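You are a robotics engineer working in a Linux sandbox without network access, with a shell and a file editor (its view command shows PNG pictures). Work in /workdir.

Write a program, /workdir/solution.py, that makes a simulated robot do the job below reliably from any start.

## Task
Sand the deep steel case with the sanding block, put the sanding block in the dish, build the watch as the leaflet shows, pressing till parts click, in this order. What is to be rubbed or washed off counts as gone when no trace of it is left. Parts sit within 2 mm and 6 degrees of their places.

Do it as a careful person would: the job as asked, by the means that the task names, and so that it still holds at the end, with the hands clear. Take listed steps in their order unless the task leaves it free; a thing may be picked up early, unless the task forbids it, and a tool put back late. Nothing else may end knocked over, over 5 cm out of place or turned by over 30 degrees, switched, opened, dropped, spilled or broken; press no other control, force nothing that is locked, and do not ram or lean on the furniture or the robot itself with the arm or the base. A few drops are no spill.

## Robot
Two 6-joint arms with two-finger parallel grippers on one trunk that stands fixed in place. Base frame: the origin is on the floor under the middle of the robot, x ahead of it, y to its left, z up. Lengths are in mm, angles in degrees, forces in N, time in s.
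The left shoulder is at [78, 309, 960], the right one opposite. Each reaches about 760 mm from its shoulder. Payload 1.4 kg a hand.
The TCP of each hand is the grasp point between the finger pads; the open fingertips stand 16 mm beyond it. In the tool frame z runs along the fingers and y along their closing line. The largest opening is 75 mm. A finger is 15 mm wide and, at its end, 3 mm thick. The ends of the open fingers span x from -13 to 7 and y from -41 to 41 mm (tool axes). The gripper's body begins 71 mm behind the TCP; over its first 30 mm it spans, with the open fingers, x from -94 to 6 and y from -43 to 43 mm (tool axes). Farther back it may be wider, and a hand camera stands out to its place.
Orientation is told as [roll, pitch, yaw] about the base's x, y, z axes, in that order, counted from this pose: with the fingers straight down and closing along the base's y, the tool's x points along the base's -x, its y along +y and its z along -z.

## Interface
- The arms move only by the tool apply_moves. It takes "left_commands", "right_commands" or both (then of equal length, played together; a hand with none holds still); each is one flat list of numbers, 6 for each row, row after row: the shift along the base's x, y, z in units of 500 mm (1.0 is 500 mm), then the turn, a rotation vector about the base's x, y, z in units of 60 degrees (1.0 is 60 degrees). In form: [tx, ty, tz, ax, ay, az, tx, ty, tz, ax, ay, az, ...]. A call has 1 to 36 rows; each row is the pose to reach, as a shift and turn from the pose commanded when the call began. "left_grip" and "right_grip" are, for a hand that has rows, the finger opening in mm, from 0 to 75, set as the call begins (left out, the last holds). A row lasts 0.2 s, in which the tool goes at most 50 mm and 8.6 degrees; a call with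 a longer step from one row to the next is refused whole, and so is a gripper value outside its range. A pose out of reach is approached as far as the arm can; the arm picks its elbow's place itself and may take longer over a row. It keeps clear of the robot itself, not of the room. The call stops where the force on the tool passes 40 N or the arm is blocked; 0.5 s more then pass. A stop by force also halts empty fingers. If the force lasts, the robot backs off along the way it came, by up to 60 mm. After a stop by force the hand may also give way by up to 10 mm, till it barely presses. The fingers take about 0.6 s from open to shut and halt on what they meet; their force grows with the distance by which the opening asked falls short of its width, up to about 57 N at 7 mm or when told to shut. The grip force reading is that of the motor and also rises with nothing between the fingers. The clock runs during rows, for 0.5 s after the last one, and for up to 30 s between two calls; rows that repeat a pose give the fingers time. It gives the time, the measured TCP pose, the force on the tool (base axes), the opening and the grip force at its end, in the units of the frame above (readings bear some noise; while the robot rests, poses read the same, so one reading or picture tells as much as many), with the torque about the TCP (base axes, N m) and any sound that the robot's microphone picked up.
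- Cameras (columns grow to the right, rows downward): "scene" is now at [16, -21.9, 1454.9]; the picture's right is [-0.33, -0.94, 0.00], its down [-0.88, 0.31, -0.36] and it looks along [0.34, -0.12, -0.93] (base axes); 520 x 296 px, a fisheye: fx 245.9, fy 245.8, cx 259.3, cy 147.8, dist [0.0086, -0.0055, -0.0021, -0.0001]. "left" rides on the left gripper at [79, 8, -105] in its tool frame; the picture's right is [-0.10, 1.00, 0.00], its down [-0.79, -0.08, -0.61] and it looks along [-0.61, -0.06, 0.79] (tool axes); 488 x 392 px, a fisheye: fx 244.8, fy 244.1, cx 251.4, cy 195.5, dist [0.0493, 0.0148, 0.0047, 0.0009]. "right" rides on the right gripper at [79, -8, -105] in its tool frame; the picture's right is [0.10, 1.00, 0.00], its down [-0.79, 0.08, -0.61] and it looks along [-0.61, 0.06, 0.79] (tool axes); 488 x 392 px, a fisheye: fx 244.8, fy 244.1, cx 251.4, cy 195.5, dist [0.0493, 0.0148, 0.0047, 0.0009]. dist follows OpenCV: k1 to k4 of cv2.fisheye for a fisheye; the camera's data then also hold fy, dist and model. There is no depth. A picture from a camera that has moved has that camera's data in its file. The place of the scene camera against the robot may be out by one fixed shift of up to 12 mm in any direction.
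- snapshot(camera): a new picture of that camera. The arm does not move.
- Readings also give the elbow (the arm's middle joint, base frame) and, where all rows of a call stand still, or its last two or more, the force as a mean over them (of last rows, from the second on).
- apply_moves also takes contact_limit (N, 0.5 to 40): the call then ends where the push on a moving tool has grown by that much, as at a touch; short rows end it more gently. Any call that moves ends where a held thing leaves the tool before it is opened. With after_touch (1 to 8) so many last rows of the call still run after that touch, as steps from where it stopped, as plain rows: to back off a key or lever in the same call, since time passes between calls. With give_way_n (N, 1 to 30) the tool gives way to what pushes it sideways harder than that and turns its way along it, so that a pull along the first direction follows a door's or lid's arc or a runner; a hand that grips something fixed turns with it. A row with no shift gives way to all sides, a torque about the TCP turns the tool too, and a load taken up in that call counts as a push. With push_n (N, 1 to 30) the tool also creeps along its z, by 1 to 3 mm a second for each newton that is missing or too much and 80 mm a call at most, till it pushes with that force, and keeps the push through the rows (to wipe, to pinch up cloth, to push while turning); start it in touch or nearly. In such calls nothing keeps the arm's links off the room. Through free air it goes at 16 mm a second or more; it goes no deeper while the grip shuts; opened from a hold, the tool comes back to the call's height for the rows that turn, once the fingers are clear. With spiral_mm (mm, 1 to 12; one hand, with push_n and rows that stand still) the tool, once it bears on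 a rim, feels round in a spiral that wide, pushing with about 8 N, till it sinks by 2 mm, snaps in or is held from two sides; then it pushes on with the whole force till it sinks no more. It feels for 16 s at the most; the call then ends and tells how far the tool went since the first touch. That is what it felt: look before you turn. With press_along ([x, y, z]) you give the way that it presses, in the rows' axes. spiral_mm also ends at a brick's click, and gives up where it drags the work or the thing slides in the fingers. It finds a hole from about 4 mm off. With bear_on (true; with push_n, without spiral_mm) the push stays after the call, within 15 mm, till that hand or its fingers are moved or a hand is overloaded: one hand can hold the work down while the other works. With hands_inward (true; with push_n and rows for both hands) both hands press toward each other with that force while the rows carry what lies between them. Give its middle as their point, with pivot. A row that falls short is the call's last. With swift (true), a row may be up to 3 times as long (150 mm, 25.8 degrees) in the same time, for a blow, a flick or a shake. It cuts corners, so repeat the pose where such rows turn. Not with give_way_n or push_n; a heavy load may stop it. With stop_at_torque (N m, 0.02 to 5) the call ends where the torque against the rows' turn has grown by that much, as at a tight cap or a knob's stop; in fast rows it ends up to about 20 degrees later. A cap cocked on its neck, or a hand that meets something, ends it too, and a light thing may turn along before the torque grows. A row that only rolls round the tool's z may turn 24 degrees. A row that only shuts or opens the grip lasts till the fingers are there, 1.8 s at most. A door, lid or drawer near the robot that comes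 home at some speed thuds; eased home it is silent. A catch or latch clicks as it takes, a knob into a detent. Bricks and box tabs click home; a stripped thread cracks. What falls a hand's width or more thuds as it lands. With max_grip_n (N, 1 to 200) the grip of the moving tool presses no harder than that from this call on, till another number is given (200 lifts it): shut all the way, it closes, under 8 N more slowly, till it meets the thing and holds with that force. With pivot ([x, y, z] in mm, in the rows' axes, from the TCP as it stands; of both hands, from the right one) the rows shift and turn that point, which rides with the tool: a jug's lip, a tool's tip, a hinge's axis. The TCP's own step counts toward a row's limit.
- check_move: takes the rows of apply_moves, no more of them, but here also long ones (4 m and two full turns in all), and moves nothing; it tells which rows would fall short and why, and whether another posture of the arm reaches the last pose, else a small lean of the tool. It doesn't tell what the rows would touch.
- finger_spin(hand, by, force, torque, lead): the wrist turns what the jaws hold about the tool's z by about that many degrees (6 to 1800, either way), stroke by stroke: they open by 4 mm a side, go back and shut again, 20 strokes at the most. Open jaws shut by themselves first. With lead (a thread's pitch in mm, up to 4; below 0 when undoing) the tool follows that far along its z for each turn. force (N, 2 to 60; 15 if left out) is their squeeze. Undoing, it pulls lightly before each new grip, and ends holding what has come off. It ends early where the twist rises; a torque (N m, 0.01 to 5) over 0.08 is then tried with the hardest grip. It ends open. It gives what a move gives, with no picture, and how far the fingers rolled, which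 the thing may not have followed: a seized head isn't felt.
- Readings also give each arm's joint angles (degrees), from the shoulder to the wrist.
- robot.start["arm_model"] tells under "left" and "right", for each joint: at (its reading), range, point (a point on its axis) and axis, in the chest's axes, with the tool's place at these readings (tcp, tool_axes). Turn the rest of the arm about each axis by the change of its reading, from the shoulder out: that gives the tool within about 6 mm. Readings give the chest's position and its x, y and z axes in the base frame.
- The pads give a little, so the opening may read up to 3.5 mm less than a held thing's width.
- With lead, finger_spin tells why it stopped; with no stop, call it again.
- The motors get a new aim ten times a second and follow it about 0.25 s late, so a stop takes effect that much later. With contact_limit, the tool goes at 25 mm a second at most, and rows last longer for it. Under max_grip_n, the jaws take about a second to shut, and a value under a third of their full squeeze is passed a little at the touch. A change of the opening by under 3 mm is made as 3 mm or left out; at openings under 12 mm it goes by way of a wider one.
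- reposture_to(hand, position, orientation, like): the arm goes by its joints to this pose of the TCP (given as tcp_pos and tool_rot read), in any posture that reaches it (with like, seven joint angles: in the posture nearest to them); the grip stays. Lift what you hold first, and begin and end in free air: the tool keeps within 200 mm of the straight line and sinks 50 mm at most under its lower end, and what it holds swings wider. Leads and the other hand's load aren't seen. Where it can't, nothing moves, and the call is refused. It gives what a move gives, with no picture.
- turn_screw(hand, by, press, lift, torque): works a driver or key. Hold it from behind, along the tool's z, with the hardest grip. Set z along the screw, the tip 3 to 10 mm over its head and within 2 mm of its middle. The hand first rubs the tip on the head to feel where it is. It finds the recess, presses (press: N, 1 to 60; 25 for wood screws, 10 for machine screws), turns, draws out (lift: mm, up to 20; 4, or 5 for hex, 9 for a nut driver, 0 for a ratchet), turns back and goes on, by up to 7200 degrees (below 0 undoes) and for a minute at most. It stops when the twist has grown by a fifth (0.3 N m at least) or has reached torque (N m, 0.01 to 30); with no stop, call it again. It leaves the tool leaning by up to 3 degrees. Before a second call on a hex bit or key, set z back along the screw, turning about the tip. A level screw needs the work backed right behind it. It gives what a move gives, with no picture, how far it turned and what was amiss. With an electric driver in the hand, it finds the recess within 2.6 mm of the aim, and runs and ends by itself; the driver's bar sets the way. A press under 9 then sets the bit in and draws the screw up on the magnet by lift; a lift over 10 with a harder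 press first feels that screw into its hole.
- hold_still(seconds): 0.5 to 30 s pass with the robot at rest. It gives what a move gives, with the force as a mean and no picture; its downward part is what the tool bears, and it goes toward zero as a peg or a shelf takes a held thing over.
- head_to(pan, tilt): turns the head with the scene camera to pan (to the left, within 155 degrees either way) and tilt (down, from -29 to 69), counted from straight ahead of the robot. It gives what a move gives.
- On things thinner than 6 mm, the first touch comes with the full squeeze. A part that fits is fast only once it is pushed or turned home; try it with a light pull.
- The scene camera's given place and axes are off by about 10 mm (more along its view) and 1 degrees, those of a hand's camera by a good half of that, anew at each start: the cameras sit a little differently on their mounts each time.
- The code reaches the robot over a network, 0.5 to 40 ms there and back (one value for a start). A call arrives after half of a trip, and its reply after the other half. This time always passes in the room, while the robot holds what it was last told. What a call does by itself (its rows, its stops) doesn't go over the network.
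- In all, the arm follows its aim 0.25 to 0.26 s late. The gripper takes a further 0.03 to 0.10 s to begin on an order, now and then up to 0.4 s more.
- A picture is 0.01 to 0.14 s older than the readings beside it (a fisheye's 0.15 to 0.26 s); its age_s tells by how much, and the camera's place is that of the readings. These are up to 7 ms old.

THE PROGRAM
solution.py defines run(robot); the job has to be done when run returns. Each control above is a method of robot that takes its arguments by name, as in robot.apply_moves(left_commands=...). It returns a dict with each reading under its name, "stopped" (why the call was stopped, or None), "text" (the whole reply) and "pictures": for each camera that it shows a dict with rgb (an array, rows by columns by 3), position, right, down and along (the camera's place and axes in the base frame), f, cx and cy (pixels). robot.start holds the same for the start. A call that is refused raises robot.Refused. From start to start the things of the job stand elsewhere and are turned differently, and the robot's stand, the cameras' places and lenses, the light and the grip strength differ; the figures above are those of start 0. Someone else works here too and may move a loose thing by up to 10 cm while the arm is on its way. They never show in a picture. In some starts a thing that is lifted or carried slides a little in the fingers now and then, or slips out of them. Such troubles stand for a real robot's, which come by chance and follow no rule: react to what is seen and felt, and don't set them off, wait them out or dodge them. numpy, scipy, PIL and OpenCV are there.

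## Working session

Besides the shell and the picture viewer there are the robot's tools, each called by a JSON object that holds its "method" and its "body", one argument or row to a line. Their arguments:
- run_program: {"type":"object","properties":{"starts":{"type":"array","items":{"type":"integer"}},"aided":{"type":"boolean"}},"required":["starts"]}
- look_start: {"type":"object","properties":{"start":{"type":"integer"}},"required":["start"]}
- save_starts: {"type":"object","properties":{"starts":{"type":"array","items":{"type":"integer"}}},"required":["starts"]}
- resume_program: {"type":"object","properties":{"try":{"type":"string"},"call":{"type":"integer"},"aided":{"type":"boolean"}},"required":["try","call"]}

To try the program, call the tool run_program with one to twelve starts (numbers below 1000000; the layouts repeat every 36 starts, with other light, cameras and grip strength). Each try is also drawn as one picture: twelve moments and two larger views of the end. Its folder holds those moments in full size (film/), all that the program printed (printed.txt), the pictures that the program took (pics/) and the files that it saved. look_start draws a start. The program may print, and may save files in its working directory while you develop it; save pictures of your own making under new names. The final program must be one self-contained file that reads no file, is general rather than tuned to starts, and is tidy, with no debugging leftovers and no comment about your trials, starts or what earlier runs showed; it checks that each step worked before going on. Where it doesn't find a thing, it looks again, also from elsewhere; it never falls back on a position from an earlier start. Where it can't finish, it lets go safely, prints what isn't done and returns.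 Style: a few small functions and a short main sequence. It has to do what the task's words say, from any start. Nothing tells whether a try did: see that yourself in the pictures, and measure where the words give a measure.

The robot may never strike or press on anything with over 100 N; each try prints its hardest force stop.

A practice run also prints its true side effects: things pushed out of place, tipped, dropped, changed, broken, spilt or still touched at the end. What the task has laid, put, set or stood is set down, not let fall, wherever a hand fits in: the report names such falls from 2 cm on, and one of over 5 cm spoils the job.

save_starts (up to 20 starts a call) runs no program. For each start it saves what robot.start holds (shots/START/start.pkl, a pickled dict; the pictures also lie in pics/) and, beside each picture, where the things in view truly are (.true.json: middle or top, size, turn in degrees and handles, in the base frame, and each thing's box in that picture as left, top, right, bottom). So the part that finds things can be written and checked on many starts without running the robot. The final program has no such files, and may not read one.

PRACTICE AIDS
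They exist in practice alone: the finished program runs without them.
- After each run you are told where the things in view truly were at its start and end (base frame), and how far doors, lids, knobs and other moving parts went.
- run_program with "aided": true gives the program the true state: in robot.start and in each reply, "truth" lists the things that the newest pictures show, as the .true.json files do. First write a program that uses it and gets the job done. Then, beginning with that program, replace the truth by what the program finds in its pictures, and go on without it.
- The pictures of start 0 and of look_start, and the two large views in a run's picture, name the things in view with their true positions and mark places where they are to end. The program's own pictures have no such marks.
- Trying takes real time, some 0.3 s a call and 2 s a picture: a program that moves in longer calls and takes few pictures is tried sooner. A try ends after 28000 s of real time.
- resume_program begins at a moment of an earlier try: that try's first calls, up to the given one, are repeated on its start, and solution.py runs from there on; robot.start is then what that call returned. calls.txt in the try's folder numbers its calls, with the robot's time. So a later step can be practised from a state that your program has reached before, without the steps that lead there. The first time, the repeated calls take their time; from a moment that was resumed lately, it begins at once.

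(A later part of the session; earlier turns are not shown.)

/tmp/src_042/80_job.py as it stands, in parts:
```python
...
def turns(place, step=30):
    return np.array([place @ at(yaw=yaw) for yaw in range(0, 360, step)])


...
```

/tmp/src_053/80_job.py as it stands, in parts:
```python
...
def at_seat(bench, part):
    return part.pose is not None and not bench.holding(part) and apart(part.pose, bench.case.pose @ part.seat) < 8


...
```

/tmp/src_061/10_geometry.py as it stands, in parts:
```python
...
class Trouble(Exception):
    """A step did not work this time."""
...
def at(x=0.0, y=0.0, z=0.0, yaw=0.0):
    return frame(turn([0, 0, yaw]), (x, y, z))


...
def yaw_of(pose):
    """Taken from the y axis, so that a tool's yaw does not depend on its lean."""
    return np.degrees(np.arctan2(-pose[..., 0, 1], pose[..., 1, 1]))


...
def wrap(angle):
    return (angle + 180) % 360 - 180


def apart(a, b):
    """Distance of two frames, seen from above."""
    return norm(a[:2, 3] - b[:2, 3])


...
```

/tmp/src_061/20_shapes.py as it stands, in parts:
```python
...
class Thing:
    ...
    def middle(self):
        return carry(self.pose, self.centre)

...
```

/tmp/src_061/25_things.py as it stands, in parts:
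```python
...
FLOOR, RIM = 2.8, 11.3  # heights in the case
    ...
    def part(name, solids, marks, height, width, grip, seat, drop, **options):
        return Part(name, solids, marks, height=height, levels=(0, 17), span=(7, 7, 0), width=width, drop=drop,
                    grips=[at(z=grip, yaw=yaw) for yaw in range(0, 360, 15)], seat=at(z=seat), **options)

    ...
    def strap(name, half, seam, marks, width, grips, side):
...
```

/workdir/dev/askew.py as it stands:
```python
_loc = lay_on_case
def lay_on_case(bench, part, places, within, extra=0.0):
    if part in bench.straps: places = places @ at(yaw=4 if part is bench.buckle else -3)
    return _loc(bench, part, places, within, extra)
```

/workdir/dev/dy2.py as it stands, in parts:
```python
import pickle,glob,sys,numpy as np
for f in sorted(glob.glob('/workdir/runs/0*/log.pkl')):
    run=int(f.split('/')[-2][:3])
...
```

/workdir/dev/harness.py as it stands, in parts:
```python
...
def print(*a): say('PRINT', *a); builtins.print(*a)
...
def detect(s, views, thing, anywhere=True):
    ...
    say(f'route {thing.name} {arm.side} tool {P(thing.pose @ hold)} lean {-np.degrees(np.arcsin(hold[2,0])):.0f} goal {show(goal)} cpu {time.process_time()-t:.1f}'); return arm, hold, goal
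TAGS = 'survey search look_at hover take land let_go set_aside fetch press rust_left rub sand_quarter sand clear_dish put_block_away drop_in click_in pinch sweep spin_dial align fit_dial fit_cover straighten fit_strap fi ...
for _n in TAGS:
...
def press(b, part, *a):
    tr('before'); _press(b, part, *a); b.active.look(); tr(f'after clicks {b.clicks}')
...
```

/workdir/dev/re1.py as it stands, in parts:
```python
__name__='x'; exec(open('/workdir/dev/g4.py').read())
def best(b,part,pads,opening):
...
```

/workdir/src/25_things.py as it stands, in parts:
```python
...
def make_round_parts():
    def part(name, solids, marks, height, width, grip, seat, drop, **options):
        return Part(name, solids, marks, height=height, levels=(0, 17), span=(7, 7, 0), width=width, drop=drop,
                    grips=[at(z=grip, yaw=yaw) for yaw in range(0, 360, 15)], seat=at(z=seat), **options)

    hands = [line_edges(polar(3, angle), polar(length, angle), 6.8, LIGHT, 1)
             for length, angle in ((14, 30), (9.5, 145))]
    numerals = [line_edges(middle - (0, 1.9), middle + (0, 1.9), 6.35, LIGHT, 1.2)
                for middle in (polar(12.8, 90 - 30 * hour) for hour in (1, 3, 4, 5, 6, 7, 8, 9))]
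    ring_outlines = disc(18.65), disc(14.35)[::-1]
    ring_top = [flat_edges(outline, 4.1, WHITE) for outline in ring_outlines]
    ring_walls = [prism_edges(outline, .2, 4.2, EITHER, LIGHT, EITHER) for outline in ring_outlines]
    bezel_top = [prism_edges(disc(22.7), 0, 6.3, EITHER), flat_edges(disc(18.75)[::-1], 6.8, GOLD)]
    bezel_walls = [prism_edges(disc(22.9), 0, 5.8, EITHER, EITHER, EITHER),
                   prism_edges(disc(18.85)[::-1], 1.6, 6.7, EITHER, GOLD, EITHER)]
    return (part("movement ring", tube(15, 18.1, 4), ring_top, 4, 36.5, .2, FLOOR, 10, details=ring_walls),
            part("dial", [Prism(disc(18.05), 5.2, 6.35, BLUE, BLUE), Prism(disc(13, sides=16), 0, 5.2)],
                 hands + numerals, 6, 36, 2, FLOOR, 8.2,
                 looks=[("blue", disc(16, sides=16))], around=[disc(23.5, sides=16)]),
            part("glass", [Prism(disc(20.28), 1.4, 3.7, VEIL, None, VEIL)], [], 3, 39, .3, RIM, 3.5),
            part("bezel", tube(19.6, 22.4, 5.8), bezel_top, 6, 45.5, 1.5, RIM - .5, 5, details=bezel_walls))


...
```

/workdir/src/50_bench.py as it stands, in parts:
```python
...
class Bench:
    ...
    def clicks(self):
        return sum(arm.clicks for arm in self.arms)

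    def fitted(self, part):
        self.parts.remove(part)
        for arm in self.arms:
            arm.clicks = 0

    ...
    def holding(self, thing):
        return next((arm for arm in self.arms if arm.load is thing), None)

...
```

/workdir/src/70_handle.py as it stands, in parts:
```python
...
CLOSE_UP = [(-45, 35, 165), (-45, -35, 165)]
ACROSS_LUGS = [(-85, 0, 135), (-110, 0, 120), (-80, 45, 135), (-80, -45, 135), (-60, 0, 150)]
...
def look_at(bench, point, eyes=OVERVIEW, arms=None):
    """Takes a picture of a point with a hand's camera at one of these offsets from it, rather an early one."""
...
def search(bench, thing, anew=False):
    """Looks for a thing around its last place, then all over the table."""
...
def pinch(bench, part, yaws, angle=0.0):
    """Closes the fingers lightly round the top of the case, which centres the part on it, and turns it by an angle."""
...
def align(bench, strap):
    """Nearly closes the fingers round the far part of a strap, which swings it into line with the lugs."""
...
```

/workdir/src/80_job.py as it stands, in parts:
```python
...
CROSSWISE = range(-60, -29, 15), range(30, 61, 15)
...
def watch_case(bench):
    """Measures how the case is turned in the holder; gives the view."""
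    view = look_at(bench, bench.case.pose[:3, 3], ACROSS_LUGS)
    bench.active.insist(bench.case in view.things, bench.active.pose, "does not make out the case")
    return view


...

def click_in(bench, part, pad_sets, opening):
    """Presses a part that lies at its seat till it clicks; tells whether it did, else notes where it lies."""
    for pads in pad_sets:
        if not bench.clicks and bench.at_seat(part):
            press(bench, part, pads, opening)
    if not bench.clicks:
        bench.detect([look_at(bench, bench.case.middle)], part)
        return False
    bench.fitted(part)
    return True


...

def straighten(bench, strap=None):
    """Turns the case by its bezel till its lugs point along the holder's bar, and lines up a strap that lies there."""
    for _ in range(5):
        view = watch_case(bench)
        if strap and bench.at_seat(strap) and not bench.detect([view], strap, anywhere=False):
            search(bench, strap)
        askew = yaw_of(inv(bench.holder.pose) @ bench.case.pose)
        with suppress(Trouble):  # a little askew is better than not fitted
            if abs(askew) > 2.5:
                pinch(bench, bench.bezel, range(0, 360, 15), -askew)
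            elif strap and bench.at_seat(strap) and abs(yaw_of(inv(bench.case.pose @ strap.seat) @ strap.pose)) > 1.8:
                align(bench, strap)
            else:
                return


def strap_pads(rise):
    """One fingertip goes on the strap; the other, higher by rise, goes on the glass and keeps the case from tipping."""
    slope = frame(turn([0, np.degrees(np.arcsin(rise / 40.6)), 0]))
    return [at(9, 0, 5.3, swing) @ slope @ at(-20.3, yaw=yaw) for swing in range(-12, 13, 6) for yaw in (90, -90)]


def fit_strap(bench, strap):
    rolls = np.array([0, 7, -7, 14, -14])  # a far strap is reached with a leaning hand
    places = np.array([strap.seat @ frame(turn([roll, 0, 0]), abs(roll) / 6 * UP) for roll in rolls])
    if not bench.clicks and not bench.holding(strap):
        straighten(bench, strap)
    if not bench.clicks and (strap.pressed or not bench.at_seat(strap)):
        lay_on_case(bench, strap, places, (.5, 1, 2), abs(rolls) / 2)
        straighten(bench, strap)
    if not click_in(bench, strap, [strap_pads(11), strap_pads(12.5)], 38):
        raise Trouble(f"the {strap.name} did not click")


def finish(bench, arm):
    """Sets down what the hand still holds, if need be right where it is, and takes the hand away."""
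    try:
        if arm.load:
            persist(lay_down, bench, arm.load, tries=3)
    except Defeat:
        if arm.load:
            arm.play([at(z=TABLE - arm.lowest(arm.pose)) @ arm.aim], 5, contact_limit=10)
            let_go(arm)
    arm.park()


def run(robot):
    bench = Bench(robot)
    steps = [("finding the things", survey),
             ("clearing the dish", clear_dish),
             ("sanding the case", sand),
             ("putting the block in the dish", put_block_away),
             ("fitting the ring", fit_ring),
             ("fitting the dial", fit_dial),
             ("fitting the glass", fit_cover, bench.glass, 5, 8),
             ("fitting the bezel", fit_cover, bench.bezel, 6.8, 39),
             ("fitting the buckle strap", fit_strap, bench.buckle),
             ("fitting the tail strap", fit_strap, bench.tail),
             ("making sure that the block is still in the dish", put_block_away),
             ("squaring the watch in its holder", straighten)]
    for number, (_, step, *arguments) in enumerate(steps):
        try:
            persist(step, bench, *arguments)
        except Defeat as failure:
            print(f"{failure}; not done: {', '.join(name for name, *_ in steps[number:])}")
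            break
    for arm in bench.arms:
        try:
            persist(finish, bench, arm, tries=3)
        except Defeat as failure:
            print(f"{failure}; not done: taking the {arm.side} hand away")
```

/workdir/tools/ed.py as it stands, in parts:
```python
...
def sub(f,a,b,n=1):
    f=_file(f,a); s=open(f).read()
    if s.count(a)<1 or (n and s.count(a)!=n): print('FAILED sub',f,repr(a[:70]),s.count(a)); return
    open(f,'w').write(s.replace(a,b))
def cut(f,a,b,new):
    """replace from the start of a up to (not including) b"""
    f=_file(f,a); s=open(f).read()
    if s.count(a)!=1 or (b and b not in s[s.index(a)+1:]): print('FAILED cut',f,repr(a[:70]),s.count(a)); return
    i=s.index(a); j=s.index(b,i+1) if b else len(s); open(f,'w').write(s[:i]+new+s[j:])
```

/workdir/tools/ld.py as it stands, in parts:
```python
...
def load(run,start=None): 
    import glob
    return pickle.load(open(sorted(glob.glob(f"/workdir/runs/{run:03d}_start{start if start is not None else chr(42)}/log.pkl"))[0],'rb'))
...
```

```bash
cd /workdir && cat dev/g4.py | head -40; cat > dev/sy1.py <<'E'
__name__='x'; exec(open('/workdir/dev/g4.py').read())
import sys
for f in sorted(glob.glob('/workdir/runs/0*/log.pkl')):
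    run=int(f.split('/')[-2][:3])
    if run<int(sys.argv[1]): continue
    L=pickle.load(open(f,'rb'))
    for i,e in enumerate(L[:-1]):
        if 'straighten' not in e['tag'] or 'look_at' not in e['tag']: continue
        for n,off in (('buckle strap',180),('tail strap',0)):
            t=e['truth'].get(n); F=[x for x in e['fits'] if x[0]==n]; new=L[i+1]['things'][n]; old=e['things'][n]
            if not t or not F or old is None or new is None or apart(old,e['things']['case'])>32: continue
            print(f.split('/')[-2][1:].replace('_start','/'),i,n[0],'true',t['yaw']+90,'old %.1f new %.1f'%tuple(wrap(yaw_of(p)-off+90) for p in (old,new)),'q',[f'{x[3]:.2f}:{wrap(yaw_of(x[2])-off+90):.1f}' for x in F][:4])
E
python3 dev/sy1.py 59
```

```text
exec(open('/workdir/tools/new.py').read())
def state_bench(run,start,step):
    R=[s for s in pickle.load(open(f'/workdir/runs/{run:03d}_start{start}/states.pkl','rb')) if s['step']==step][0]
    f=Arm.find_mount; Arm.find_mount=lambda a,p:None
    b=Bench(type('R',(),{'start':{**_START0,**R['start']}})); Arm.find_mount=f
    T={t.name:t for t in b.things}
    for n,d in R['things'].items(): vars(T[n]).update(d)
    for a,d in zip(b.arms,R['arms']): vars(a).update(d); a.load=a.load and T[a.load]
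    b.parts=[T[n] for n in R['loose']]; b.bare=np.unpackbits(R['bare'])[:b.bare.size].reshape(b.bare.shape); b.active=next((a for a in b.arms if a.side==R['active']),None)
    return b
if __name__=='__main__':
    b=state_bench(41,260,7); L=load(41,260); g=b.glass; print(r1(b.case.pose[:3,3]))
    places=b.case.pose@at(z=2)@turns(g.seat); H=b.heights(g)
    for arm in b.arms:
        for lean in LEANS:
            hold=g.grips[0]@fingertips(0,lean); P=(b.case.pose@at(z=2)@turns(g.seat,15))@hold; Q=g.pose@np.array(g.grips)@fingertips(0,lean)
            f=lambda P:' '.join('  .' if c>99 else f'{c:3.0f}' for c in pose_costs(arm,P,48,H))
            print(arm.side[0],f'{lean:3d}',f(P),'|',f(Q))
59/291 148 b true 2.0 old 1.1 new 3.3 q ['0.65:3.3', '0.65:3.3']
59/291 152 b true 1.0 old 3.4 new 1.8 q ['0.70:1.8', '0.70:1.8']
59/291 156 b true 0.0 old 1.0 new 1.1 q ['0.70:1.1', '0.71:1.1']
59/291 171 t true -1.0 old -1.1 new -1.5 q ['0.93:-1.5', '0.94:-1.5']
59/292 143 b true 0.0 old -0.1 new 0.8 q ['0.78:0.8', '0.78:0.8']
59/292 157 t true 0.0 old 0.2 new -0.1 q ['0.91:-0.1', '0.91:-0.1']
59/305 153 b true -2.0 old -1.9 new -0.6 q ['0.93:-0.7', '0.92:-0.6']
59/305 170 t true -1.0 old -0.9 new -1.1 q ['0.88:-1.2', '0.88:-1.1']
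59/305 174 t true 2.0 old 0.1 new 1.5 q ['0.84:1.5', '0.84:1.5']
59/305 178 t true 1.0 old 2.0 new 0.0 q ['0.80:0.1', '0.85:0.0']
59/307 198 b true 0.0 old 0.1 new 1.1 q ['0.74:1.1', '0.74:1.1']
59/307 216 t true 0.0 old -0.3 new -0.7 q ['0.68:-0.6', '0.68:-0.7']
59/310 146 b true 0.0 old -0.3 new 1.2 q ['0.63:1.2', '0.33:-0.4', '0.63:1.2', '0.29:-0.1']
59/310 161 t true 0.0 old -0.4 new 0.2 q ['0.56:-0.2', '0.61:1.9', '0.59:-0.7', '0.32:4.7']
59/318 134 b true 0.0 old -0.3 new 0.7 q ['0.72:0.7', '0.74:0.7']
59/318 149 t true -1.0 old -0.9 new -0.8 q ['0.70:-0.8', '0.70:-0.8']
62/324 152 b true 0.0 old 0.6 new 1.7 q ['0.79:1.7', '0.79:1.7']
62/324 167 t true 0.0 old 0.3 new -0.1 q ['0.74:0.1', '0.40:0.1', '0.73:0.3', '0.08:-4.3']
62/327 141 b true -1.0 old -1.1 new 0.4 q ['0.76:0.3', '0.76:0.4']
62/327 156 t true -1.0 old -1.0 new -1.6 q ['0.94:-1.4', '0.54:-1.3', '0.95:-1.4', '0.66:-1.3']
62/330 136 b true 0.0 old -0.1 new 0.7 q ['0.81:0.7', '0.80:0.7']
62/330 150 t true -1.0 old -1.3 new -1.4 q ['0.80:-1.4', '0.80:-1.4']
62/333 156 b true 1.0 old 1.1 new 1.7 q ['0.82:1.7', '0.82:1.7']
62/333 172 t true 2.0 old 2.0 new 2.0 q ['0.79:2.0', '0.79:2.0']
68/305 96 b true 5.0 old 5.4 new 3.5 q ['0.47:6.1', '0.81:3.7', '0.59:5.5', '0.57:5.2']
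68/305 100 b true 2.0 old 4.0 new 3.0 q ['0.86:3.0', '0.86:3.0']
68/305 123 t true -3.0 old -3.3 new -3.5 q ['0.78:-3.4', '0.80:-3.5']
68/305 127 t true -2.0 old -3.3 new -2.9 q ['0.85:-2.9', '0.85:-2.9']
68/305 132 t true -1.0 old -2.4 new -1.8 q ['0.89:-1.8', '0.89:-1.8']
68/307 102 b true 6.0 old 5.9 new 3.2 q ['0.46:7.7', '0.70:3.7', '0.43:4.3', '0.38:6.6']
68/307 106 b true 2.0 old 6.9 new 2.9 q ['0.77:2.9', '0.77:2.9']
68/307 111 b true 2.0 old 1.9 new 2.9 q ['0.76:2.9', '0.76:2.9']
68/307 116 b true 2.0 old 1.1 new 2.9 q ['0.78:2.9', '0.78:2.9']
68/307 120 b true -1.0 old 0.7 new 0.4 q ['0.77:0.4', '0.77:0.4']
68/307 134 t true -2.0 old -2.2 new -2.5 q ['0.56:-2.4', '0.57:-2.5']
68/307 139 t true 0.0 old -2.1 new -0.4 q ['0.69:-0.5', '0.68:-0.4']
68/310 91 b true 5.0 old 4.2 new 1.9 q ['0.59:5.6', '0.57:2.9', '0.36:4.7', '0.36:4.4']
68/310 105 t true -4.0 old -3.6 new -3.3 q ['0.54:-3.7', '0.42:-1.1', '0.54:-3.6', '0.17:-2.0']
68/310 109 t true -2.0 old -3.6 new -2.4 q ['0.55:-2.5', '0.40:0.3', '0.45:-1.7', '0.17:3.4']
68/310 113 t true -1.0 old -2.3 new -1.0 q ['0.57:-1.2', '0.59:-1.2', '0.50:-1.5', '0.59:-1.1']
68/315 81 b true 7.0 old 6.6 new 5.5 q ['0.42:8.3', '0.50:5.5', '0.38:9.0', '0.36:9.1']
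68/315 85 b true 8.0 old 5.3 new 6.4 q ['0.42:9.3', '0.48:6.4', '0.31:10.3', '0.34:10.6']
68/315 86 b true 8.0 old 6.4 new 6.4 q ['0.37:9.4', '0.37:6.3', '0.29:10.3', '0.30:10.6']
68/315 87 b true 8.0 old 6.4 new 6.4 q ['0.39:6.1', '0.38:6.7', '0.34:9.2', '0.30:9.1']
68/315 88 b true 8.0 old 6.4 new 9.1 q ['0.44:9.9', '0.46:7.6', '0.47:9.7', '0.46:10.8']
68/315 92 b true 3.0 old 8.5 new 8.5 q ['0.49:5.8', '0.42:0.7', '0.35:3.6', '0.30:3.4']
68/315 93 b true 3.0 old 8.5 new 2.1 q ['0.32:7.1', '0.46:2.1', '0.35:-0.1', '0.33:4.4']
68/315 108 t true -1.0 old -0.7 new -0.8 q ['0.63:-0.8']
68/315 112 t true 2.0 old -0.7 new 2.4 q ['0.70:2.4']
68/324 98 b true 4.0 old 3.9 new 5.3 q ['0.73:5.2', '0.73:5.3']
68/324 102 b true 2.0 old 4.0 new 3.6 q ['0.78:3.6', '0.78:3.6']
68/324 106 b true 2.0 old 2.3 new 3.1 q ['0.81:3.1', '0.81:3.1']
68/324 110 b true 2.0 old 2.0 new 3.3 q ['0.80:3.3', '0.80:3.3']
68/324 124 t true -2.0 old -1.8 new -2.3 q ['0.73:-2.1', '0.74:-2.3']
68/324 128 t true 0.0 old -2.0 new -0.1 q ['0.77:-0.2', '0.75:-0.0', '0.76:1.6', '0.77:-0.1']
68/327 89 b true 4.0 old 4.1 new 1.6 q ['0.55:5.5', '0.53:1.7', '0.39:3.7', '0.38:3.4']
68/327 103 t true -3.0 old -2.6 new -3.1 q ['0.91:-3.0', '0.91:-3.1']
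68/327 107 t true -2.0 old -2.6 new 0.5 q ['0.93:-2.1', '0.67:0.2', '0.60:-1.5', '0.19:-0.3']
```

```bash
cd /workdir && python3 - <<'E'
exec(open('tools/ed.py').read())
cut('80','def click_in(','def strap_pads(','''def click_in(bench, part, pads, opening):
    """Presses a part that lies at its seat till it clicks; tells whether it did, else notes where it lies."""
    if not bench.clicks and bench.at_seat(part):
        press(bench, part, pads, opening)
    if not bench.clicks:
        bench.detect([look_at(bench, bench.case.middle)], part)
        return False
    bench.fitted(part)
    return True


def fit_cover(bench, part, height, opening):
    """The glass and the bezel are not gripped again on the case, which would lift it, but nudged to its middle."""
    if not bench.at_seat(part):
        lay_on_case(bench, part, turns(part.seat), (.8, .8, 1.6))
    if not click_in(bench, part, turns(at(z=height), 15), opening):
        for yaws in CROSSWISE:
            if bench.at_seat(part):
                pinch(bench, part, yaws)
        raise Trouble(f"the {part.name} did not click")


def straighten(bench):
    """Turns the case by its bezel till its lugs point along the holder's bar."""
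    for _ in range(4):
        watch_case(bench)
        askew = yaw_of(inv(bench.holder.pose) @ bench.case.pose)
        if abs(askew) < 2.5:
            return
        with suppress(Trouble):  # a little askew is better than not fitted
            pinch(bench, bench.bezel, range(0, 360, 15), -askew)


def line_up(bench, strap):
    """A strap keeps the direction that it has when it clicks."""
    for _ in range(3):
        if not bench.detect([look_at(bench, strap.middle, CLOSE_UP + ACROSS_LUGS)], strap, anywhere=False):
            search(bench, strap)
        if not bench.at_seat(strap) or abs(yaw_of(inv(bench.case.pose @ strap.seat) @ strap.pose)) < 1.8:
            return
        with suppress(Trouble):
            align(bench, strap)


''')
cut('80','    if not bench.clicks and not bench.holding(strap):','def finish(','''    if not bench.clicks and (strap.pressed or not bench.at_seat(strap)):
        if not bench.holding(strap):
            straighten(bench)
        lay_on_case(bench, strap, places, (.5, 1, 2), abs(rolls) / 2)
    for rise in (11, 12.5):
        if not bench.clicks and bench.at_seat(strap):
            straighten(bench)
            line_up(bench, strap)
        if click_in(bench, strap, strap_pads(rise), 38):
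            return
    raise Trouble(f"the {strap.name} did not click")


''')
sub('25','3, 39, .3, RIM, 3.5)','3, 39, .3, RIM, 4.7)')
sub('/workdir/dev/harness.py','straighten fit_strap','straighten line_up fit_strap')
E
sed -i "s/if 'straighten' not in e\['tag'\] or/if ('straighten' not in e['tag'] and 'line_up' not in e['tag']) or/; s/,i,n\[0\],'true'/,i,e['tag'].split('\/')[-2][:4],n[0],'true'/" dev/sy1.py
sed -n '/^def straighten/,/^def finish/p' src/80_job.py; ./mk.sh nosand.py askew.py H
```

```text
def straighten(bench):
    """Turns the case by its bezel till its lugs point along the holder's bar."""
    for _ in range(4):
        watch_case(bench)
        askew = yaw_of(inv(bench.holder.pose) @ bench.case.pose)
        if abs(askew) < 2.5:
            return
        with suppress(Trouble):  # a little askew is better than not fitted
            pinch(bench, bench.bezel, range(0, 360, 15), -askew)


def line_up(bench, strap):
    """A strap keeps the direction that it has when it clicks."""
    for _ in range(3):
        if not bench.detect([look_at(bench, strap.middle, CLOSE_UP + ACROSS_LUGS)], strap, anywhere=False):
            search(bench, strap)
        if not bench.at_seat(strap) or abs(yaw_of(inv(bench.case.pose @ strap.seat) @ strap.pose)) < 1.8:
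            return
        with suppress(Trouble):
            align(bench, strap)


def strap_pads(rise):
    """One fingertip goes on the strap; the other, higher by rise, goes on the glass and keeps the case from tipping."""
    slope = frame(turn([0, np.degrees(np.arcsin(rise / 40.6)), 0]))
    return [at(9, 0, 5.3, swing) @ slope @ at(-20.3, yaw=yaw) for swing in range(-12, 13, 6) for yaw in (90, -90)]


def fit_strap(bench, strap):
    rolls = np.array([0, 7, -7, 14, -14])  # a far strap is reached with a leaning hand
    places = np.array([strap.seat @ frame(turn([roll, 0, 0]), abs(roll) / 6 * UP) for roll in rolls])
    if not bench.clicks and (strap.pressed or not bench.at_seat(strap)):
        if not bench.holding(strap):
            straighten(bench)
        lay_on_case(bench, strap, places, (.5, 1, 2), abs(rolls) / 2)
    for rise in (11, 12.5):
        if not bench.clicks and bench.at_seat(strap):
            straighten(bench)
            line_up(bench, strap)
        if click_in(bench, strap, strap_pads(rise), 38):
            return
    raise Trouble(f"the {strap.name} did not click")


def finish(bench, arm):
1943 solution.py
```

{"method": "run_program", "body": {
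  "starts": [327,310,315,305,328,295],
  "aided": true
}}

```text
start 327: the program ran to its end; ended at 1729 s after 1102 calls; force stops 0; side effects: none; picture: runs/069_start327/film.png
truly, at the start (base frame, mm): sanding block middle [475.0, 43.0, 751.0], turned 116.0 degrees; deep steel case middle [572.0, 50.0, 768.0], turned -90.0 degrees; dish top [567.0, -165.0, 744.0], turned 16.0 degrees; movement ring middle [564.0, 275.0, 759.0], turned -88.0 degrees; dial movement middle [567.0, 205.0, 760.0], turned -158.0 degrees; domed watch glass middle [508.0, 273.0, 759.0], turned -88.0 degrees; fluted bezel middle [511.0, 203.0, 760.0], turned -88.0 degrees; buckle strap middle [451.0, -238.0, 747.0], turned -69.0 degrees; tail strap middle [457.0, -152.0, 759.0], turned -77.0 degrees; strap rest middle [436.0, -158.0, 748.0], turned -77.0 degrees; watch parts board middle [538.0, 239.0, 749.0], turned -88.0 degrees; dish middle [567.0, -165.0, 747.0], turned 16.0 degrees; red tin middle [490.0, -395.0, 752.0], turned -80.0 degrees
truly, at the end (base frame, mm): sanding block middle [566.0, -165.0, 755.0], turned -74.0 degrees; deep steel case middle [572.0, 49.0, 768.0], turned -91.0 degrees; dish top [567.0, -165.0, 744.0], turned 16.0 degrees; dial movement middle [570.0, 50.0, 768.0], turned -92.0 degrees; domed watch glass middle [570.0, 49.0, 774.0], turned -147.0 degrees; fluted bezel middle [570.0, 49.0, 775.0], turned -89.0 degrees; buckle strap middle [571.0, 116.0, 764.0], turned -90.0 degrees; tail strap middle [568.0, -32.0, 764.0], turned -91.0 degrees; red tin middle [490.0, -395.0, 752.0], turned -80.0 degrees; parcel box left front ear middle [468.0, -492.0, 741.0], turned to -0.0 degrees (shut 90.0, open 0.0); parcel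 box inner wall middle [421.0, -620.0, 741.0], turned to 0.0 degrees (shut 90.0, open 0.0); parcel box wall top middle [446.0, -620.0, 741.0], turned to -0.0 degrees (shut 90.0, open 0.0); parcel box front wall middle [471.0, -620.0, 741.0], turned to -0.0 degrees (shut 90.0, open 0.0); strap rest middle [436.0, -158.0, 748.0], turned -77.0 degrees; parcel box left side middle [561.0, -492.0, 741.0], turned to 0.0 degrees (shut 90.0, open 0.0); watch parts board middle [538.0, 239.0, 749.0], turned -88.0 degrees
truly, parts that move: parcel box left front ear turns from 90 (shut) to 0 (open) degrees: -0 at the start, -0 to -0 on the way, -0 at the end; parcel box inner wall turns from 90 (shut) to 0 (open) degrees: 0 at the start, 0 to 0 on the way, 0 at the end; parcel box wall top turns from 90 (shut) to 0 (open) degrees: -0 at the start, -0 to -0 on the way, -0 at the end; parcel box front wall turns from 90 (shut) to 0 (open) degrees: -0 at the start, -0 to -0 on the way, -0 at the end; parcel box left side turns from 90 (shut) to 0 (open) degrees: 0 at the start, 0 to 0 on the way, 0 at the end; parcel box left back ear turns from 90 (shut) to 0 (open) degrees: 0 at the start, 0 to 0 on the way, 0 at the end
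no hand gets the movement ring to the case

start 310: the program ran to its end; ended at 1361 s after 809 calls; force stops 0; side effects: none; picture: runs/069_start310/film.png
truly, at the start (base frame, mm): sanding block middle [491.0, 33.0, 751.0], turned 103.0 degrees; deep steel case middle [572.0, 50.0, 768.0], turned -90.0 degrees; dish top [580.0, -175.0, 744.0], turned -90.0 degrees; movement ring middle [498.0, 237.0, 759.0], turned -93.0 degrees; dial movement middle [494.0, 167.0, 760.0], turned -163.0 degrees; domed watch glass middle [442.0, 240.0, 759.0], turned -93.0 degrees; fluted bezel middle [438.0, 170.0, 760.0], turned -93.0 degrees; buckle strap middle [404.0, -131.0, 755.0], turned 11.0 degrees; tail strap middle [475.0, -106.0, 759.0], turned -63.0 degrees; watch parts board middle [468.0, 204.0, 749.0], turned -93.0 degrees; strap rest middle [455.0, -117.0, 748.0], turned -63.0 degrees; dish middle [580.0, -175.0, 747.0], turned -90.0 degrees; red tin middle [490.0, -395.0, 752.0], turned -80.0 degrees
truly, at the end (base frame, mm): sanding block middle [581.0, -175.0, 755.0], turned -58.0 degrees; deep steel case middle [573.0, 49.0, 768.0], turned -90.0 degrees; dish top [580.0, -175.0, 744.0], turned -90.0 degrees; dial movement middle [570.0, 49.0, 768.0], turned -89.0 degrees; domed watch glass middle [570.0, 49.0, 774.0], turned -33.0 degrees; fluted bezel middle [570.0, 49.0, 775.0], turned -123.0 degrees; buckle strap middle [571.0, 116.0, 764.0], turned -91.0 degrees; tail strap middle [570.0, -32.0, 764.0], turned -90.0 degrees; red tin middle [490.0, -395.0, 752.0], turned -80.0 degrees; parcel box left front ear middle [468.0, -492.0, 741.0], turned to -0.0 degrees (shut 90.0, open 0.0); parcel box inner wall middle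 [421.0, -620.0, 741.0], turned to 0.0 degrees (shut 90.0, open 0.0); parcel box wall top middle [446.0, -620.0, 741.0], turned to -0.0 degrees (shut 90.0, open 0.0); parcel box front wall middle [471.0, -620.0, 741.0], turned to -0.0 degrees (shut 90.0, open 0.0); watch parts board middle [468.0, 204.0, 749.0], turned -93.0 degrees; parcel box left side middle [561.0, -492.0, 741.0], turned to 0.0 degrees (shut 90.0, open 0.0); strap rest middle [455.0, -117.0, 748.0], turned -63.0 degrees
truly, parts that move: parcel box left front ear turns from 90 (shut) to 0 (open) degrees: -0 at the start, -0 to -0 on the way, -0 at the end; parcel box inner wall turns from 90 (shut) to 0 (open) degrees: 0 at the start, 0 to 0 on the way, 0 at the end; parcel box wall top turns from 90 (shut) to 0 (open) degrees: -0 at the start, -0 to -0 on the way, -0 at the end; parcel box front wall turns from 90 (shut) to 0 (open) degrees: -0 at the start, -0 to -0 on the way, -0 at the end; parcel box left side turns from 90 (shut) to 0 (open) degrees: 0 at the start, 0 to 0 on the way, 0 at the end; parcel box left back ear turns from 90 (shut) to 0 (open) degrees: 0 at the start, 0 to 0 on the way, 0 at the end
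the fingers missed the buckle strap

start 315: the program ran to its end; ended at 1254 s after 778 calls; force stops 0; side effects: none; picture: runs/069_start315/film.png
truly, at the start (base frame, mm): sanding block middle [452.0, 82.0, 751.0], turned 67.0 degrees; deep steel case middle [572.0, 50.0, 768.0], turned -90.0 degrees; dish top [580.0, -175.0, 744.0], turned -90.0 degrees; movement ring middle [485.0, 283.0, 759.0], turned -98.0 degrees; dial movement middle [475.0, 214.0, 760.0], turned -168.0 degrees; fluted bezel middle [420.0, 221.0, 760.0], turned -98.0 degrees; buckle strap middle [450.0, -55.0, 742.0], turned -179.0 degrees; tail strap middle [457.0, -155.0, 759.0], turned -95.0 degrees; strap rest middle [435.0, -154.0, 748.0], turned -95.0 degrees; dish middle [580.0, -175.0, 747.0], turned -90.0 degrees; watch parts board middle [452.0, 252.0, 749.0], turned -98.0 degrees
truly, at the end (base frame, mm): sanding block middle [579.0, -174.0, 755.0], turned -59.0 degrees; deep steel case middle [572.0, 50.0, 768.0], turned -91.0 degrees; dish top [580.0, -175.0, 744.0], turned -90.0 degrees; dial movement middle [571.0, 50.0, 768.0], turned -93.0 degrees; domed watch glass middle [570.0, 50.0, 774.0], turned -158.0 degrees; fluted bezel middle [570.0, 50.0, 775.0], turned -13.0 degrees; buckle strap middle [571.0, 116.0, 764.0], turned -90.0 degrees; tail strap middle [570.0, -31.0, 764.0], turned -89.0 degrees; parcel box left front ear middle [468.0, -492.0, 741.0], turned to -0.0 degrees (shut 90.0, open 0.0); red tin middle [490.0, -395.0, 752.0], turned -80.0 degrees; watch parts board middle [452.0, 252.0, 749.0], turned -98.0 degrees; parcel box inner wall middle [421.0, -620.0, 741.0], turned to 0.0 degrees (shut 90.0, open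 0.0); parcel box wall top middle [446.0, -620.0, 741.0], turned to -0.0 degrees (shut 90.0, open 0.0); parcel box front wall middle [471.0, -620.0, 741.0], turned to -0.0 degrees (shut 90.0, open 0.0); parcel box left side middle [561.0, -492.0, 741.0], turned to 0.0 degrees (shut 90.0, open 0.0); strap rest middle [435.0, -154.0, 748.0], turned -95.0 degrees
truly, parts that move: parcel box left front ear turns from 90 (shut) to 0 (open) degrees: -0 at the start, -0 to -0 on the way, -0 at the end; parcel box inner wall turns from 90 (shut) to 0 (open) degrees: 0 at the start, 0 to 0 on the way, 0 at the end; parcel box wall top turns from 90 (shut) to 0 (open) degrees: -0 at the start, -0 to -0 on the way, -0 at the end; parcel box left side turns from 90 (shut) to 0 (open) degrees: 0 at the start, 0 to 0 on the way, 0 at the end; parcel box front wall turns from 90 (shut) to 0 (open) degrees: -0 at the start, -0 to -0 on the way, -0 at the end; parcel box left back ear turns from 90 (shut) to 0 (open) degrees: 0 at the start, 0 to 0 on the way, 0 at the end; parcel box left lid wing turns from 90 (shut) to 0 (open) degrees: 0 at the start, 0 to 0 on the way, 0 at the end
the left arm can't reach

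start 305: the program ran to its end; ended at 1360 s after 842 calls; force stops 0; side effects: none; picture: runs/069_start305/film.png
truly, at the start (base frame, mm): sanding block middle [510.0, 44.0, 751.0], turned 124.0 degrees; deep steel case middle [572.0, 0.0, 768.0], turned -90.0 degrees; dish top [580.0, -225.0, 744.0], turned -90.0 degrees; movement ring middle [523.0, 236.0, 759.0], turned -57.0 degrees; dial movement middle [561.0, 177.0, 760.0], turned -127.0 degrees; domed watch glass middle [476.0, 205.0, 759.0], turned -57.0 degrees; fluted bezel middle [514.0, 147.0, 760.0], turned -57.0 degrees; buckle strap middle [466.0, -45.0, 742.0], turned -137.0 degrees; tail strap middle [467.0, -240.0, 759.0], turned -64.0 degrees; strap rest middle [448.0, -251.0, 748.0], turned -64.0 degrees; dish middle [580.0, -225.0, 747.0], turned -90.0 degrees; watch parts board middle [518.0, 191.0, 749.0], turned -57.0 degrees; red tin middle [490.0, -445.0, 752.0], turned -80.0 degrees
truly, at the end (base frame, mm): sanding block middle [567.0, -228.0, 755.0], turned -31.0 degrees; deep steel case middle [572.0, 1.0, 768.0], turned -89.0 degrees; dish top [568.0, -226.0, 744.0], turned -91.0 degrees; dial movement middle [570.0, 1.0, 768.0], turned -89.0 degrees; domed watch glass middle [570.0, 1.0, 774.0], turned -116.0 degrees; fluted bezel middle [570.0, 1.0, 775.0], turned 4.0 degrees; buckle strap middle [569.0, 67.0, 764.0], turned -89.0 degrees; tail strap middle [570.0, -80.0, 764.0], turned -90.0 degrees; red tin middle [490.0, -445.0, 752.0], turned -80.0 degrees; parcel box left front ear middle [468.0, -542.0, 741.0], turned to -0.0 degrees (shut 90.0, open 0.0); strap rest middle [448.0, -251.0, 748.0], turned -64.0 degrees; parcel box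 inner wall middle [421.0, -670.0, 741.0], turned to 0.0 degrees (shut 90.0, open 0.0); parcel box wall top middle [446.0, -670.0, 741.0], turned to -0.0 degrees (shut 90.0, open 0.0); parcel box left side middle [561.0, -542.0, 741.0], turned to 0.0 degrees (shut 90.0, open 0.0); parcel box front wall middle [471.0, -670.0, 741.0], turned to -0.0 degrees (shut 90.0, open 0.0); watch parts board middle [518.0, 191.0, 749.0], turned -57.0 degrees
truly, parts that move: parcel box left front ear turns from 90 (shut) to 0 (open) degrees: -0 at the start, -0 to -0 on the way, -0 at the end; parcel box inner wall turns from 90 (shut) to 0 (open) degrees: 0 at the start, 0 to 0 on the way, 0 at the end; parcel box wall top turns from 90 (shut) to 0 (open) degrees: -0 at the start, -0 to -0 on the way, -0 at the end; parcel box left side turns from 90 (shut) to 0 (open) degrees: 0 at the start, 0 to 0 on the way, 0 at the end; parcel box front wall turns from 90 (shut) to 0 (open) degrees: -0 at the start, -0 to -0 on the way, -0 at the end; parcel box left back ear turns from 90 (shut) to 0 (open) degrees: 0 at the start, 0 to 0 on the way, 0 at the end; parcel box left lid wing turns from 90 (shut) to 0 (open) degrees: 0 at the start, 0 to 0 on the way, 0 at the end

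start 328: the program ran to its end; ended at 1226 s after 829 calls; force stops 0; side effects: none; picture: runs/069_start328/film.png
truly, at the start (base frame, mm): sanding block middle [355.0, -197.0, 751.0], turned -165.0 degrees; deep steel case middle [522.0, -100.0, 768.0], turned -90.0 degrees; dish top [530.0, -325.0, 744.0], turned -90.0 degrees; movement ring middle [444.0, 130.0, 759.0], turned -93.0 degrees; dial movement middle [440.0, 61.0, 760.0], turned -163.0 degrees; domed watch glass middle [388.0, 133.0, 759.0], turned -93.0 degrees; fluted bezel middle [384.0, 63.0, 760.0], turned -93.0 degrees; buckle strap middle [355.0, -288.0, 753.0], turned 7.0 degrees; tail strap middle [428.0, -305.0, 759.0], turned -90.0 degrees; strap rest middle [406.0, -306.0, 748.0], turned -90.0 degrees; dish middle [530.0, -325.0, 747.0], turned -90.0 degrees; red tin middle [440.0, -545.0, 752.0], turned -80.0 degrees; watch parts board middle [414.0, 97.0, 749.0], turned -93.0 degrees; watch leaflet middle [701.0, -178.0, 873.0], turned -89.0 degrees; strap carton middle [560.0, -550.0, 749.0], turned -6.0 degrees; parcel box left front ear middle [418.0, -642.0, 741.0], turned to -0.0 degrees (shut 90.0, open 0.0)
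truly, at the end (base frame, mm): sanding block middle [531.0, -325.0, 755.0], turned 150.0 degrees; deep steel case middle [522.0, -101.0, 768.0], turned -91.0 degrees; dish top [530.0, -325.0, 744.0], turned -90.0 degrees; movement ring middle [520.0, -101.0, 767.0], turned 142.0 degrees; dial movement middle [520.0, -101.0, 768.0], turned -93.0 degrees; domed watch glass middle [520.0, -101.0, 774.0], turned 146.0 degrees; fluted bezel middle [520.0, -101.0, 775.0], turned -94.0 degrees; buckle strap middle [521.0, -34.0, 764.0], turned -91.0 degrees; tail strap middle [518.0, -182.0, 764.0], turned -92.0 degrees; strap rest middle [406.0, -306.0, 748.0], turned -90.0 degrees; red tin middle [440.0, -545.0, 752.0], turned -80.0 degrees; parcel box left front ear middle [418.0, -642.0, 741.0], turned to -0.0 degrees (shut 90.0, open 0.0); dish middle [530.0, -325.0, 747.0], turned -90.0 degrees; strap carton middle [560.0, -550.0, 749.0], turned -6.0 degrees; parcel box left side middle [511.0, -642.0, 741.0], turned to 0.0 degrees (shut 90.0, open 0.0); watch parts board middle [414.0, 97.0, 749.0], turned -93.0 degrees
truly, parts that move: parcel box left front ear turns from 90 (shut) to 0 (open) degrees: -0 at the start, -0 to -0 on the way, -0 at the end; parcel box left side turns from 90 (shut) to 0 (open) degrees: 0 at the start, 0 to 0 on the way, 0 at the end; parcel box left back ear turns from 90 (shut) to 0 (open) degrees: 0 at the start, 0 to 0 on the way, 0 at the end

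start 295: the program ran to its end; ended at 958 s after 639 calls; force stops 0; side effects: none; picture: runs/069_start295/film.png
truly, at the start (base frame, mm): sanding block middle [433.0, -191.0, 751.0], turned -21.0 degrees; deep steel case middle [522.0, -100.0, 768.0], turned -90.0 degrees; dish top [530.0, -325.0, 744.0], turned -90.0 degrees; movement ring middle [413.0, 41.0, 759.0], turned -90.0 degrees; dial movement middle [413.0, -29.0, 760.0], turned -160.0 degrees; domed watch glass middle [357.0, 41.0, 759.0], turned -90.0 degrees; fluted bezel middle [357.0, -29.0, 760.0], turned -90.0 degrees; buckle strap middle [339.0, -326.0, 742.0], turned -86.0 degrees; tail strap middle [440.0, -309.0, 759.0], turned -81.0 degrees; strap rest middle [418.0, -313.0, 748.0], turned -81.0 degrees; watch parts board middle [385.0, 6.0, 749.0], turned -90.0 degrees; dish middle [530.0, -325.0, 747.0], turned -90.0 degrees; red tin middle [440.0, -545.0, 752.0], turned -80.0 degrees; watch leaflet middle [710.0, -113.0, 873.0], turned -91.0 degrees
truly, at the end (base frame, mm): sanding block middle [530.0, -325.0, 755.0], turned 60.0 degrees; deep steel case middle [522.0, -99.0, 768.0], turned -88.0 degrees; dish top [530.0, -325.0, 744.0], turned -90.0 degrees; movement ring middle [520.0, -99.0, 767.0], turned -88.0 degrees; dial movement middle [520.0, -99.0, 768.0], turned -88.0 degrees; domed watch glass middle [520.0, -99.0, 774.0], turned 123.0 degrees; fluted bezel middle [520.0, -99.0, 775.0], turned -88.0 degrees; buckle strap middle [517.0, -33.0, 764.0], turned -87.0 degrees; tail strap middle [525.0, -180.0, 764.0], turned -86.0 degrees; strap rest middle [419.0, -313.0, 748.0], turned -81.0 degrees; red tin middle [440.0, -545.0, 752.0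], turned -80.0 degrees; parcel box left front ear middle [418.0, -642.0, 741.0], turned to -0.0 degrees (shut 90.0, open 0.0); dish middle [530.0, -325.0, 747.0], turned -90.0 degrees; strap carton middle [560.0, -550.0, 749.0], turned -6.0 degrees; parcel box left side middle [511.0, -642.0, 741.0], turned to 0.0 degrees (shut 90.0, open 0.0); parcel box inner wall middle [371.0, -770.0, 741.0], turned to 0.0 degrees (shut 90.0, open 0.0)
truly, parts that move: parcel box left front ear turns from 90 (shut) to 0 (open) degrees: -0 at the start, -0 to -0 on the way, -0 at the end; parcel box left side turns from 90 (shut) to 0 (open) degrees: 0 at the start, 0 to 0 on the way, 0 at the end; parcel box inner wall turns from 90 (shut) to 0 (open) degrees: 0 at the start, 0 to 0 on the way, 0 at the end; parcel box left back ear turns from 90 (shut) to 0 (open) degrees: 0 at the start, 0 to 0 on the way, 0 at the end; parcel box wall top turns from 90 (shut) to 0 (open) degrees: -0 at the start, -0 to -0 on the way, -0 at the end
```

```bash
cd /workdir; python3 dev/sy1.py 69 | grep line | cut -c1-120; awk '/STEP 5/{f=1} /STEP 6/{f=0} f' runs/069_start327/log.txt | grep "route\|> take\|> set_aside\|grip\|PRINT" | sed 's/  */ /g' | cut -c1-175; grep -c "> set_aside" runs/06[289]*/log.txt
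```

```text
69/295 73 line b true 6.0 old 7.4 new 6.3 q ['0.84:6.3', '0.84:6.3']
69/295 77 line b true 0.0 old 5.9 new 0.9 q ['0.83:0.9', '0.83:0.9']
69/295 93 line t true -1.0 old -1.0 new -1.0 q ['0.76:-0.9', '0.77:-1.0']
69/295 97 line t true 4.0 old -0.8 new 3.4 q ['0.88:3.4', '0.88:3.4']
69/305 90 line b true 2.0 old 3.1 new 2.1 q ['0.82:2.1', '0.82:2.1']
69/305 94 line b true -1.0 old 1.9 new -0.5 q ['0.86:-0.5', '0.86:-0.5']
69/305 109 line t true -3.0 old -2.9 new -3.0 q ['0.77:-3.0', '0.78:-3.0']
69/305 114 line t true 0.0 old -2.6 new -0.7 q ['0.73:-0.8', '0.69:-0.8', '0.76:-0.5', '0.79:-0.8']
69/310 91 line b true 5.0 old 2.3 new 5.9 q ['0.55:5.7', '0.57:5.9']
69/310 95 line b true -1.0 old 5.0 new -0.9 q ['0.66:-0.8', '0.67:-0.9']
69/310 110 line t true -4.0 old -3.7 new -4.4 q ['0.69:-4.4', '0.69:-4.4']
69/310 114 line t true -1.0 old -4.0 new -1.8 q ['0.75:-1.8', '0.75:-1.8']
69/315 75 line b true 5.0 old 1.3 new 5.5 q ['0.60:5.5', '0.60:5.5']
69/315 79 line b true 3.0 old 4.6 new 3.8 q ['0.53:3.9', '0.55:3.8']
69/315 84 line b true 0.0 old 2.9 new 0.5 q ['0.61:0.5', '0.62:0.5']
69/315 104 line t true 2.0 old 0.4 new 0.4 q ['0.23:-2.3', '0.24:-2.2', '0.35:2.0', '0.23:-2.3']
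69/327 126 line b true 2.0 old 3.4 new 2.4 q ['0.82:2.4', '0.82:2.4']
69/327 130 line b true 0.0 old 1.2 new 0.6 q ['0.83:0.6', '0.83:0.6']
69/327 146 line t true -4.0 old -1.9 new -4.0 q ['0.87:-4.0', '0.87:-4.0']
69/327 150 line t true -3.0 old -3.7 new -3.3 q ['0.86:-3.3', '0.85:-3.3']
69/327 154 line t true -1.0 old -2.8 new -1.6 q ['0.83:-1.6', '0.83:-1.6']
69/328 79 line b true 3.0 old 3.6 new 2.8 q ['0.63:2.8', '0.63:2.8']
69/328 84 line b true -1.0 old -6.9 new -1.5 q ['0.67:-1.6', '0.68:-1.5']
69/328 90 line b true -3.0 old -1.1 new -3.3 q ['0.72:-3.3', '0.72:-3.3']
69/328 108 line t true -3.0 old -3.3 new -3.5 q ['0.62:-3.5', '0.62:-3.5']
69/328 112 line t true -2.0 old -3.4 new -2.6 q ['0.62:-2.6', '0.62:-2.6']
69/328 116 line t true -2.0 old -2.2 new -1.9 q ['0.63:-1.9', '0.62:-1.9']
 221.3 > take movement ring 0.00 [] @108
 221.3 route movement ring left tool (-6.1 227.4 35.5 y-90.0 t20.0) lean 20 goal 2 cpu 0.1
 250.9 route movement ring left tool (-5.2 226.2 34.5 y-90.0 t20.0) lean 20 goal 2 cpu 0.2
 271.9 grip 0 -> 36.4 drift [-0.6 -0.5 -1.5]
 274.6 route movement ring left tool (-7.6 226.3 50.6 y-90.2 t19.8) lean 19 goal (-174.5 -56.0 0.0 y90.0 t0.0) cpu 2.7
 274.6 > set_aside left (-174.5 -56.0 0.0 y90.0 t0.0) @138
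 315.6 grip 45.5 -> 45.4 drift [-0.3 1.8 1.3]
 318.0 > take movement ring 0.00 [] @166
 318.0 route movement ring left tool (-176.1 -56.1 21.9 y-0.1 t19.9) lean 20 goal 2 cpu 0.2
 323.1 route movement ring left tool (-176.3 -55.8 19.1 y-0.1 t20.1) lean 20 goal 2 cpu 0.2
 356.6 grip 0 -> 36.4 drift [0.2 -0.7 0.6]
 359.2 route movement ring left tool (-177.3 -53.5 36.5 y-0.1 t20.3) lean 20 goal (-174.5 -56.0 0.0 y90.0 t0.0) cpu 2.9
 359.2 > set_aside left (-174.5 -56.0 0.0 y90.0 t0.0) @202
 382.7 grip 45.5 -> 45.4 drift [-0.8 -0.2 0.6]
 385.1 > take movement ring 0.00 [] @223
 385.1 route movement ring left tool (-174.6 -57.9 19.2 y0.2 t20.7) lean 20 goal 2 cpu 0.2
 390.3 route movement ring left tool (-175.8 -58.5 19.4 y0.2 t20.1) lean 20 goal 2 cpu 0.2
 416.6 grip 0 -> 36.4 drift [-0.3 -1 0.1]
 419.3 route movement ring left tool (-175.2 -57.1 36.8 y0.1 t19.7) lean 19 goal (-174.5 -56.0 0.0 y90.0 t0.0) cpu 2.9
 419.3 > set_aside left (-174.5 -56.0 0.0 y90.0 t0.0) @253
 442.5 grip 45.5 -> 45.4 drift [-0.8 1.2 0.7]
 445.0 > take movement ring 0.00 [] @274
 445.0 route movement ring left tool (-175.8 -57.3 19.5 y0.1 t20.2) lean 20 goal 2 cpu 0.2
 450.4 route movement ring left tool (-176.8 -57.9 18.9 y0.1 t19.9) lean 20 goal 2 cpu 0.2
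 476.6 grip 0 -> 36.3 drift [-0.3 -1 0.5]
 479.3 route movement ring left tool (-177.0 -55.7 36.5 y-0.2 t19.6) lean 19 goal (-174.5 -56.0 0.0 y90.0 t0.0) cpu 3.1
 479.3 > set_aside left (-174.5 -56.0 0.0 y90.0 t0.0) @304
 503.0 grip 45.5 -> 45.3 drift [-1.9 -0.6 0.7]
 505.5 PRINT no hand gets the movement ring to the case
 505.5 > take movement ring 0.00 [] @325
 505.5 route movement ring left tool (-175.4 -57.3 19.2 y0.1 t20.4) lean 20 goal 2 cpu 0.2
 510.6 route movement ring left tool (-176.2 -58.4 19.0 y0.1 t20.0) lean 20 goal 2 cpu 0.2
 537.0 grip 0 -> 36.4 drift [-0.2 -0.7 0.5]
 539.7 route movement ring left tool (-175.7 -57.2 36.8 y0.1 t19.6) lean 19 goal (-174.5 -56.0 0.0 y90.0 t0.0) cpu 2.8
 539.7 > set_aside left (-174.5 -56.0 0.0 y90.0 t0.0) @355
 563.2 grip 45.5 -> 45.2 drift [-1.7 0.3 1.1]
 565.6 > take movement ring 0.00 [] @376
 565.6 route movement ring left tool (-175.3 -57.4 19.5 y-0.3 t20.6) lean 20 goal 2 cpu 0.2
 570.7 route movement ring left tool (-175.9 -58.0 19.1 y-0.3 t19.9) lean 20 goal 2 cpu 0.2
 597.4 grip 0 -> 36.4 drift [0 -1 0.3]
 600.1 route movement ring left tool (-177.1 -56.8 36.9 y-0.3 t19.5) lean 19 goal (-174.5 -56.0 0.0 y90.0 t0.0) cpu 2.9
 600.1 > set_aside left (-174.5 -56.0 0.0 y90.0 t0.0) @406
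 623.6 grip 45.5 -> 45.3 drift [-0.3 0.7 0.6]
 626.1 > take movement ring 0.00 [] @427
 626.1 route movement ring left tool (-174.8 -57.7 19.3 y0.2 t20.4) lean 20 goal 2 cpu 0.2
 631.2 route movement ring left tool (-175.9 -58.7 18.9 y0.2 t19.9) lean 20 goal 2 cpu 0.2
 657.8 grip 0 -> 36.2 drift [-1.1 -1.2 0.7]
 660.5 route movement ring left tool (-175.2 -57.6 36.4 y0.1 t19.5) lean 20 goal 2 cpu 0.0
 699.6 grip 45.5 -> 45.1 drift [-0.6 0.1 -1]
runs/062_start324/log.txt:3
runs/062_start327/log.txt:2
runs/062_start330/log.txt:1
runs/062_start333/log.txt:2
runs/068_start305/log.txt:3
runs/068_start307/log.txt:3
runs/068_start310/log.txt:1
runs/068_start315/log.txt:1
runs/068_start324/log.txt:2
runs/068_start327/log.txt:2
runs/069_start295/log.txt:0
runs/069_start305/log.txt:2
runs/069_start310/log.txt:1
runs/069_start315/log.txt:0
runs/069_start327/log.txt:7
runs/069_start328/log.txt:0
```

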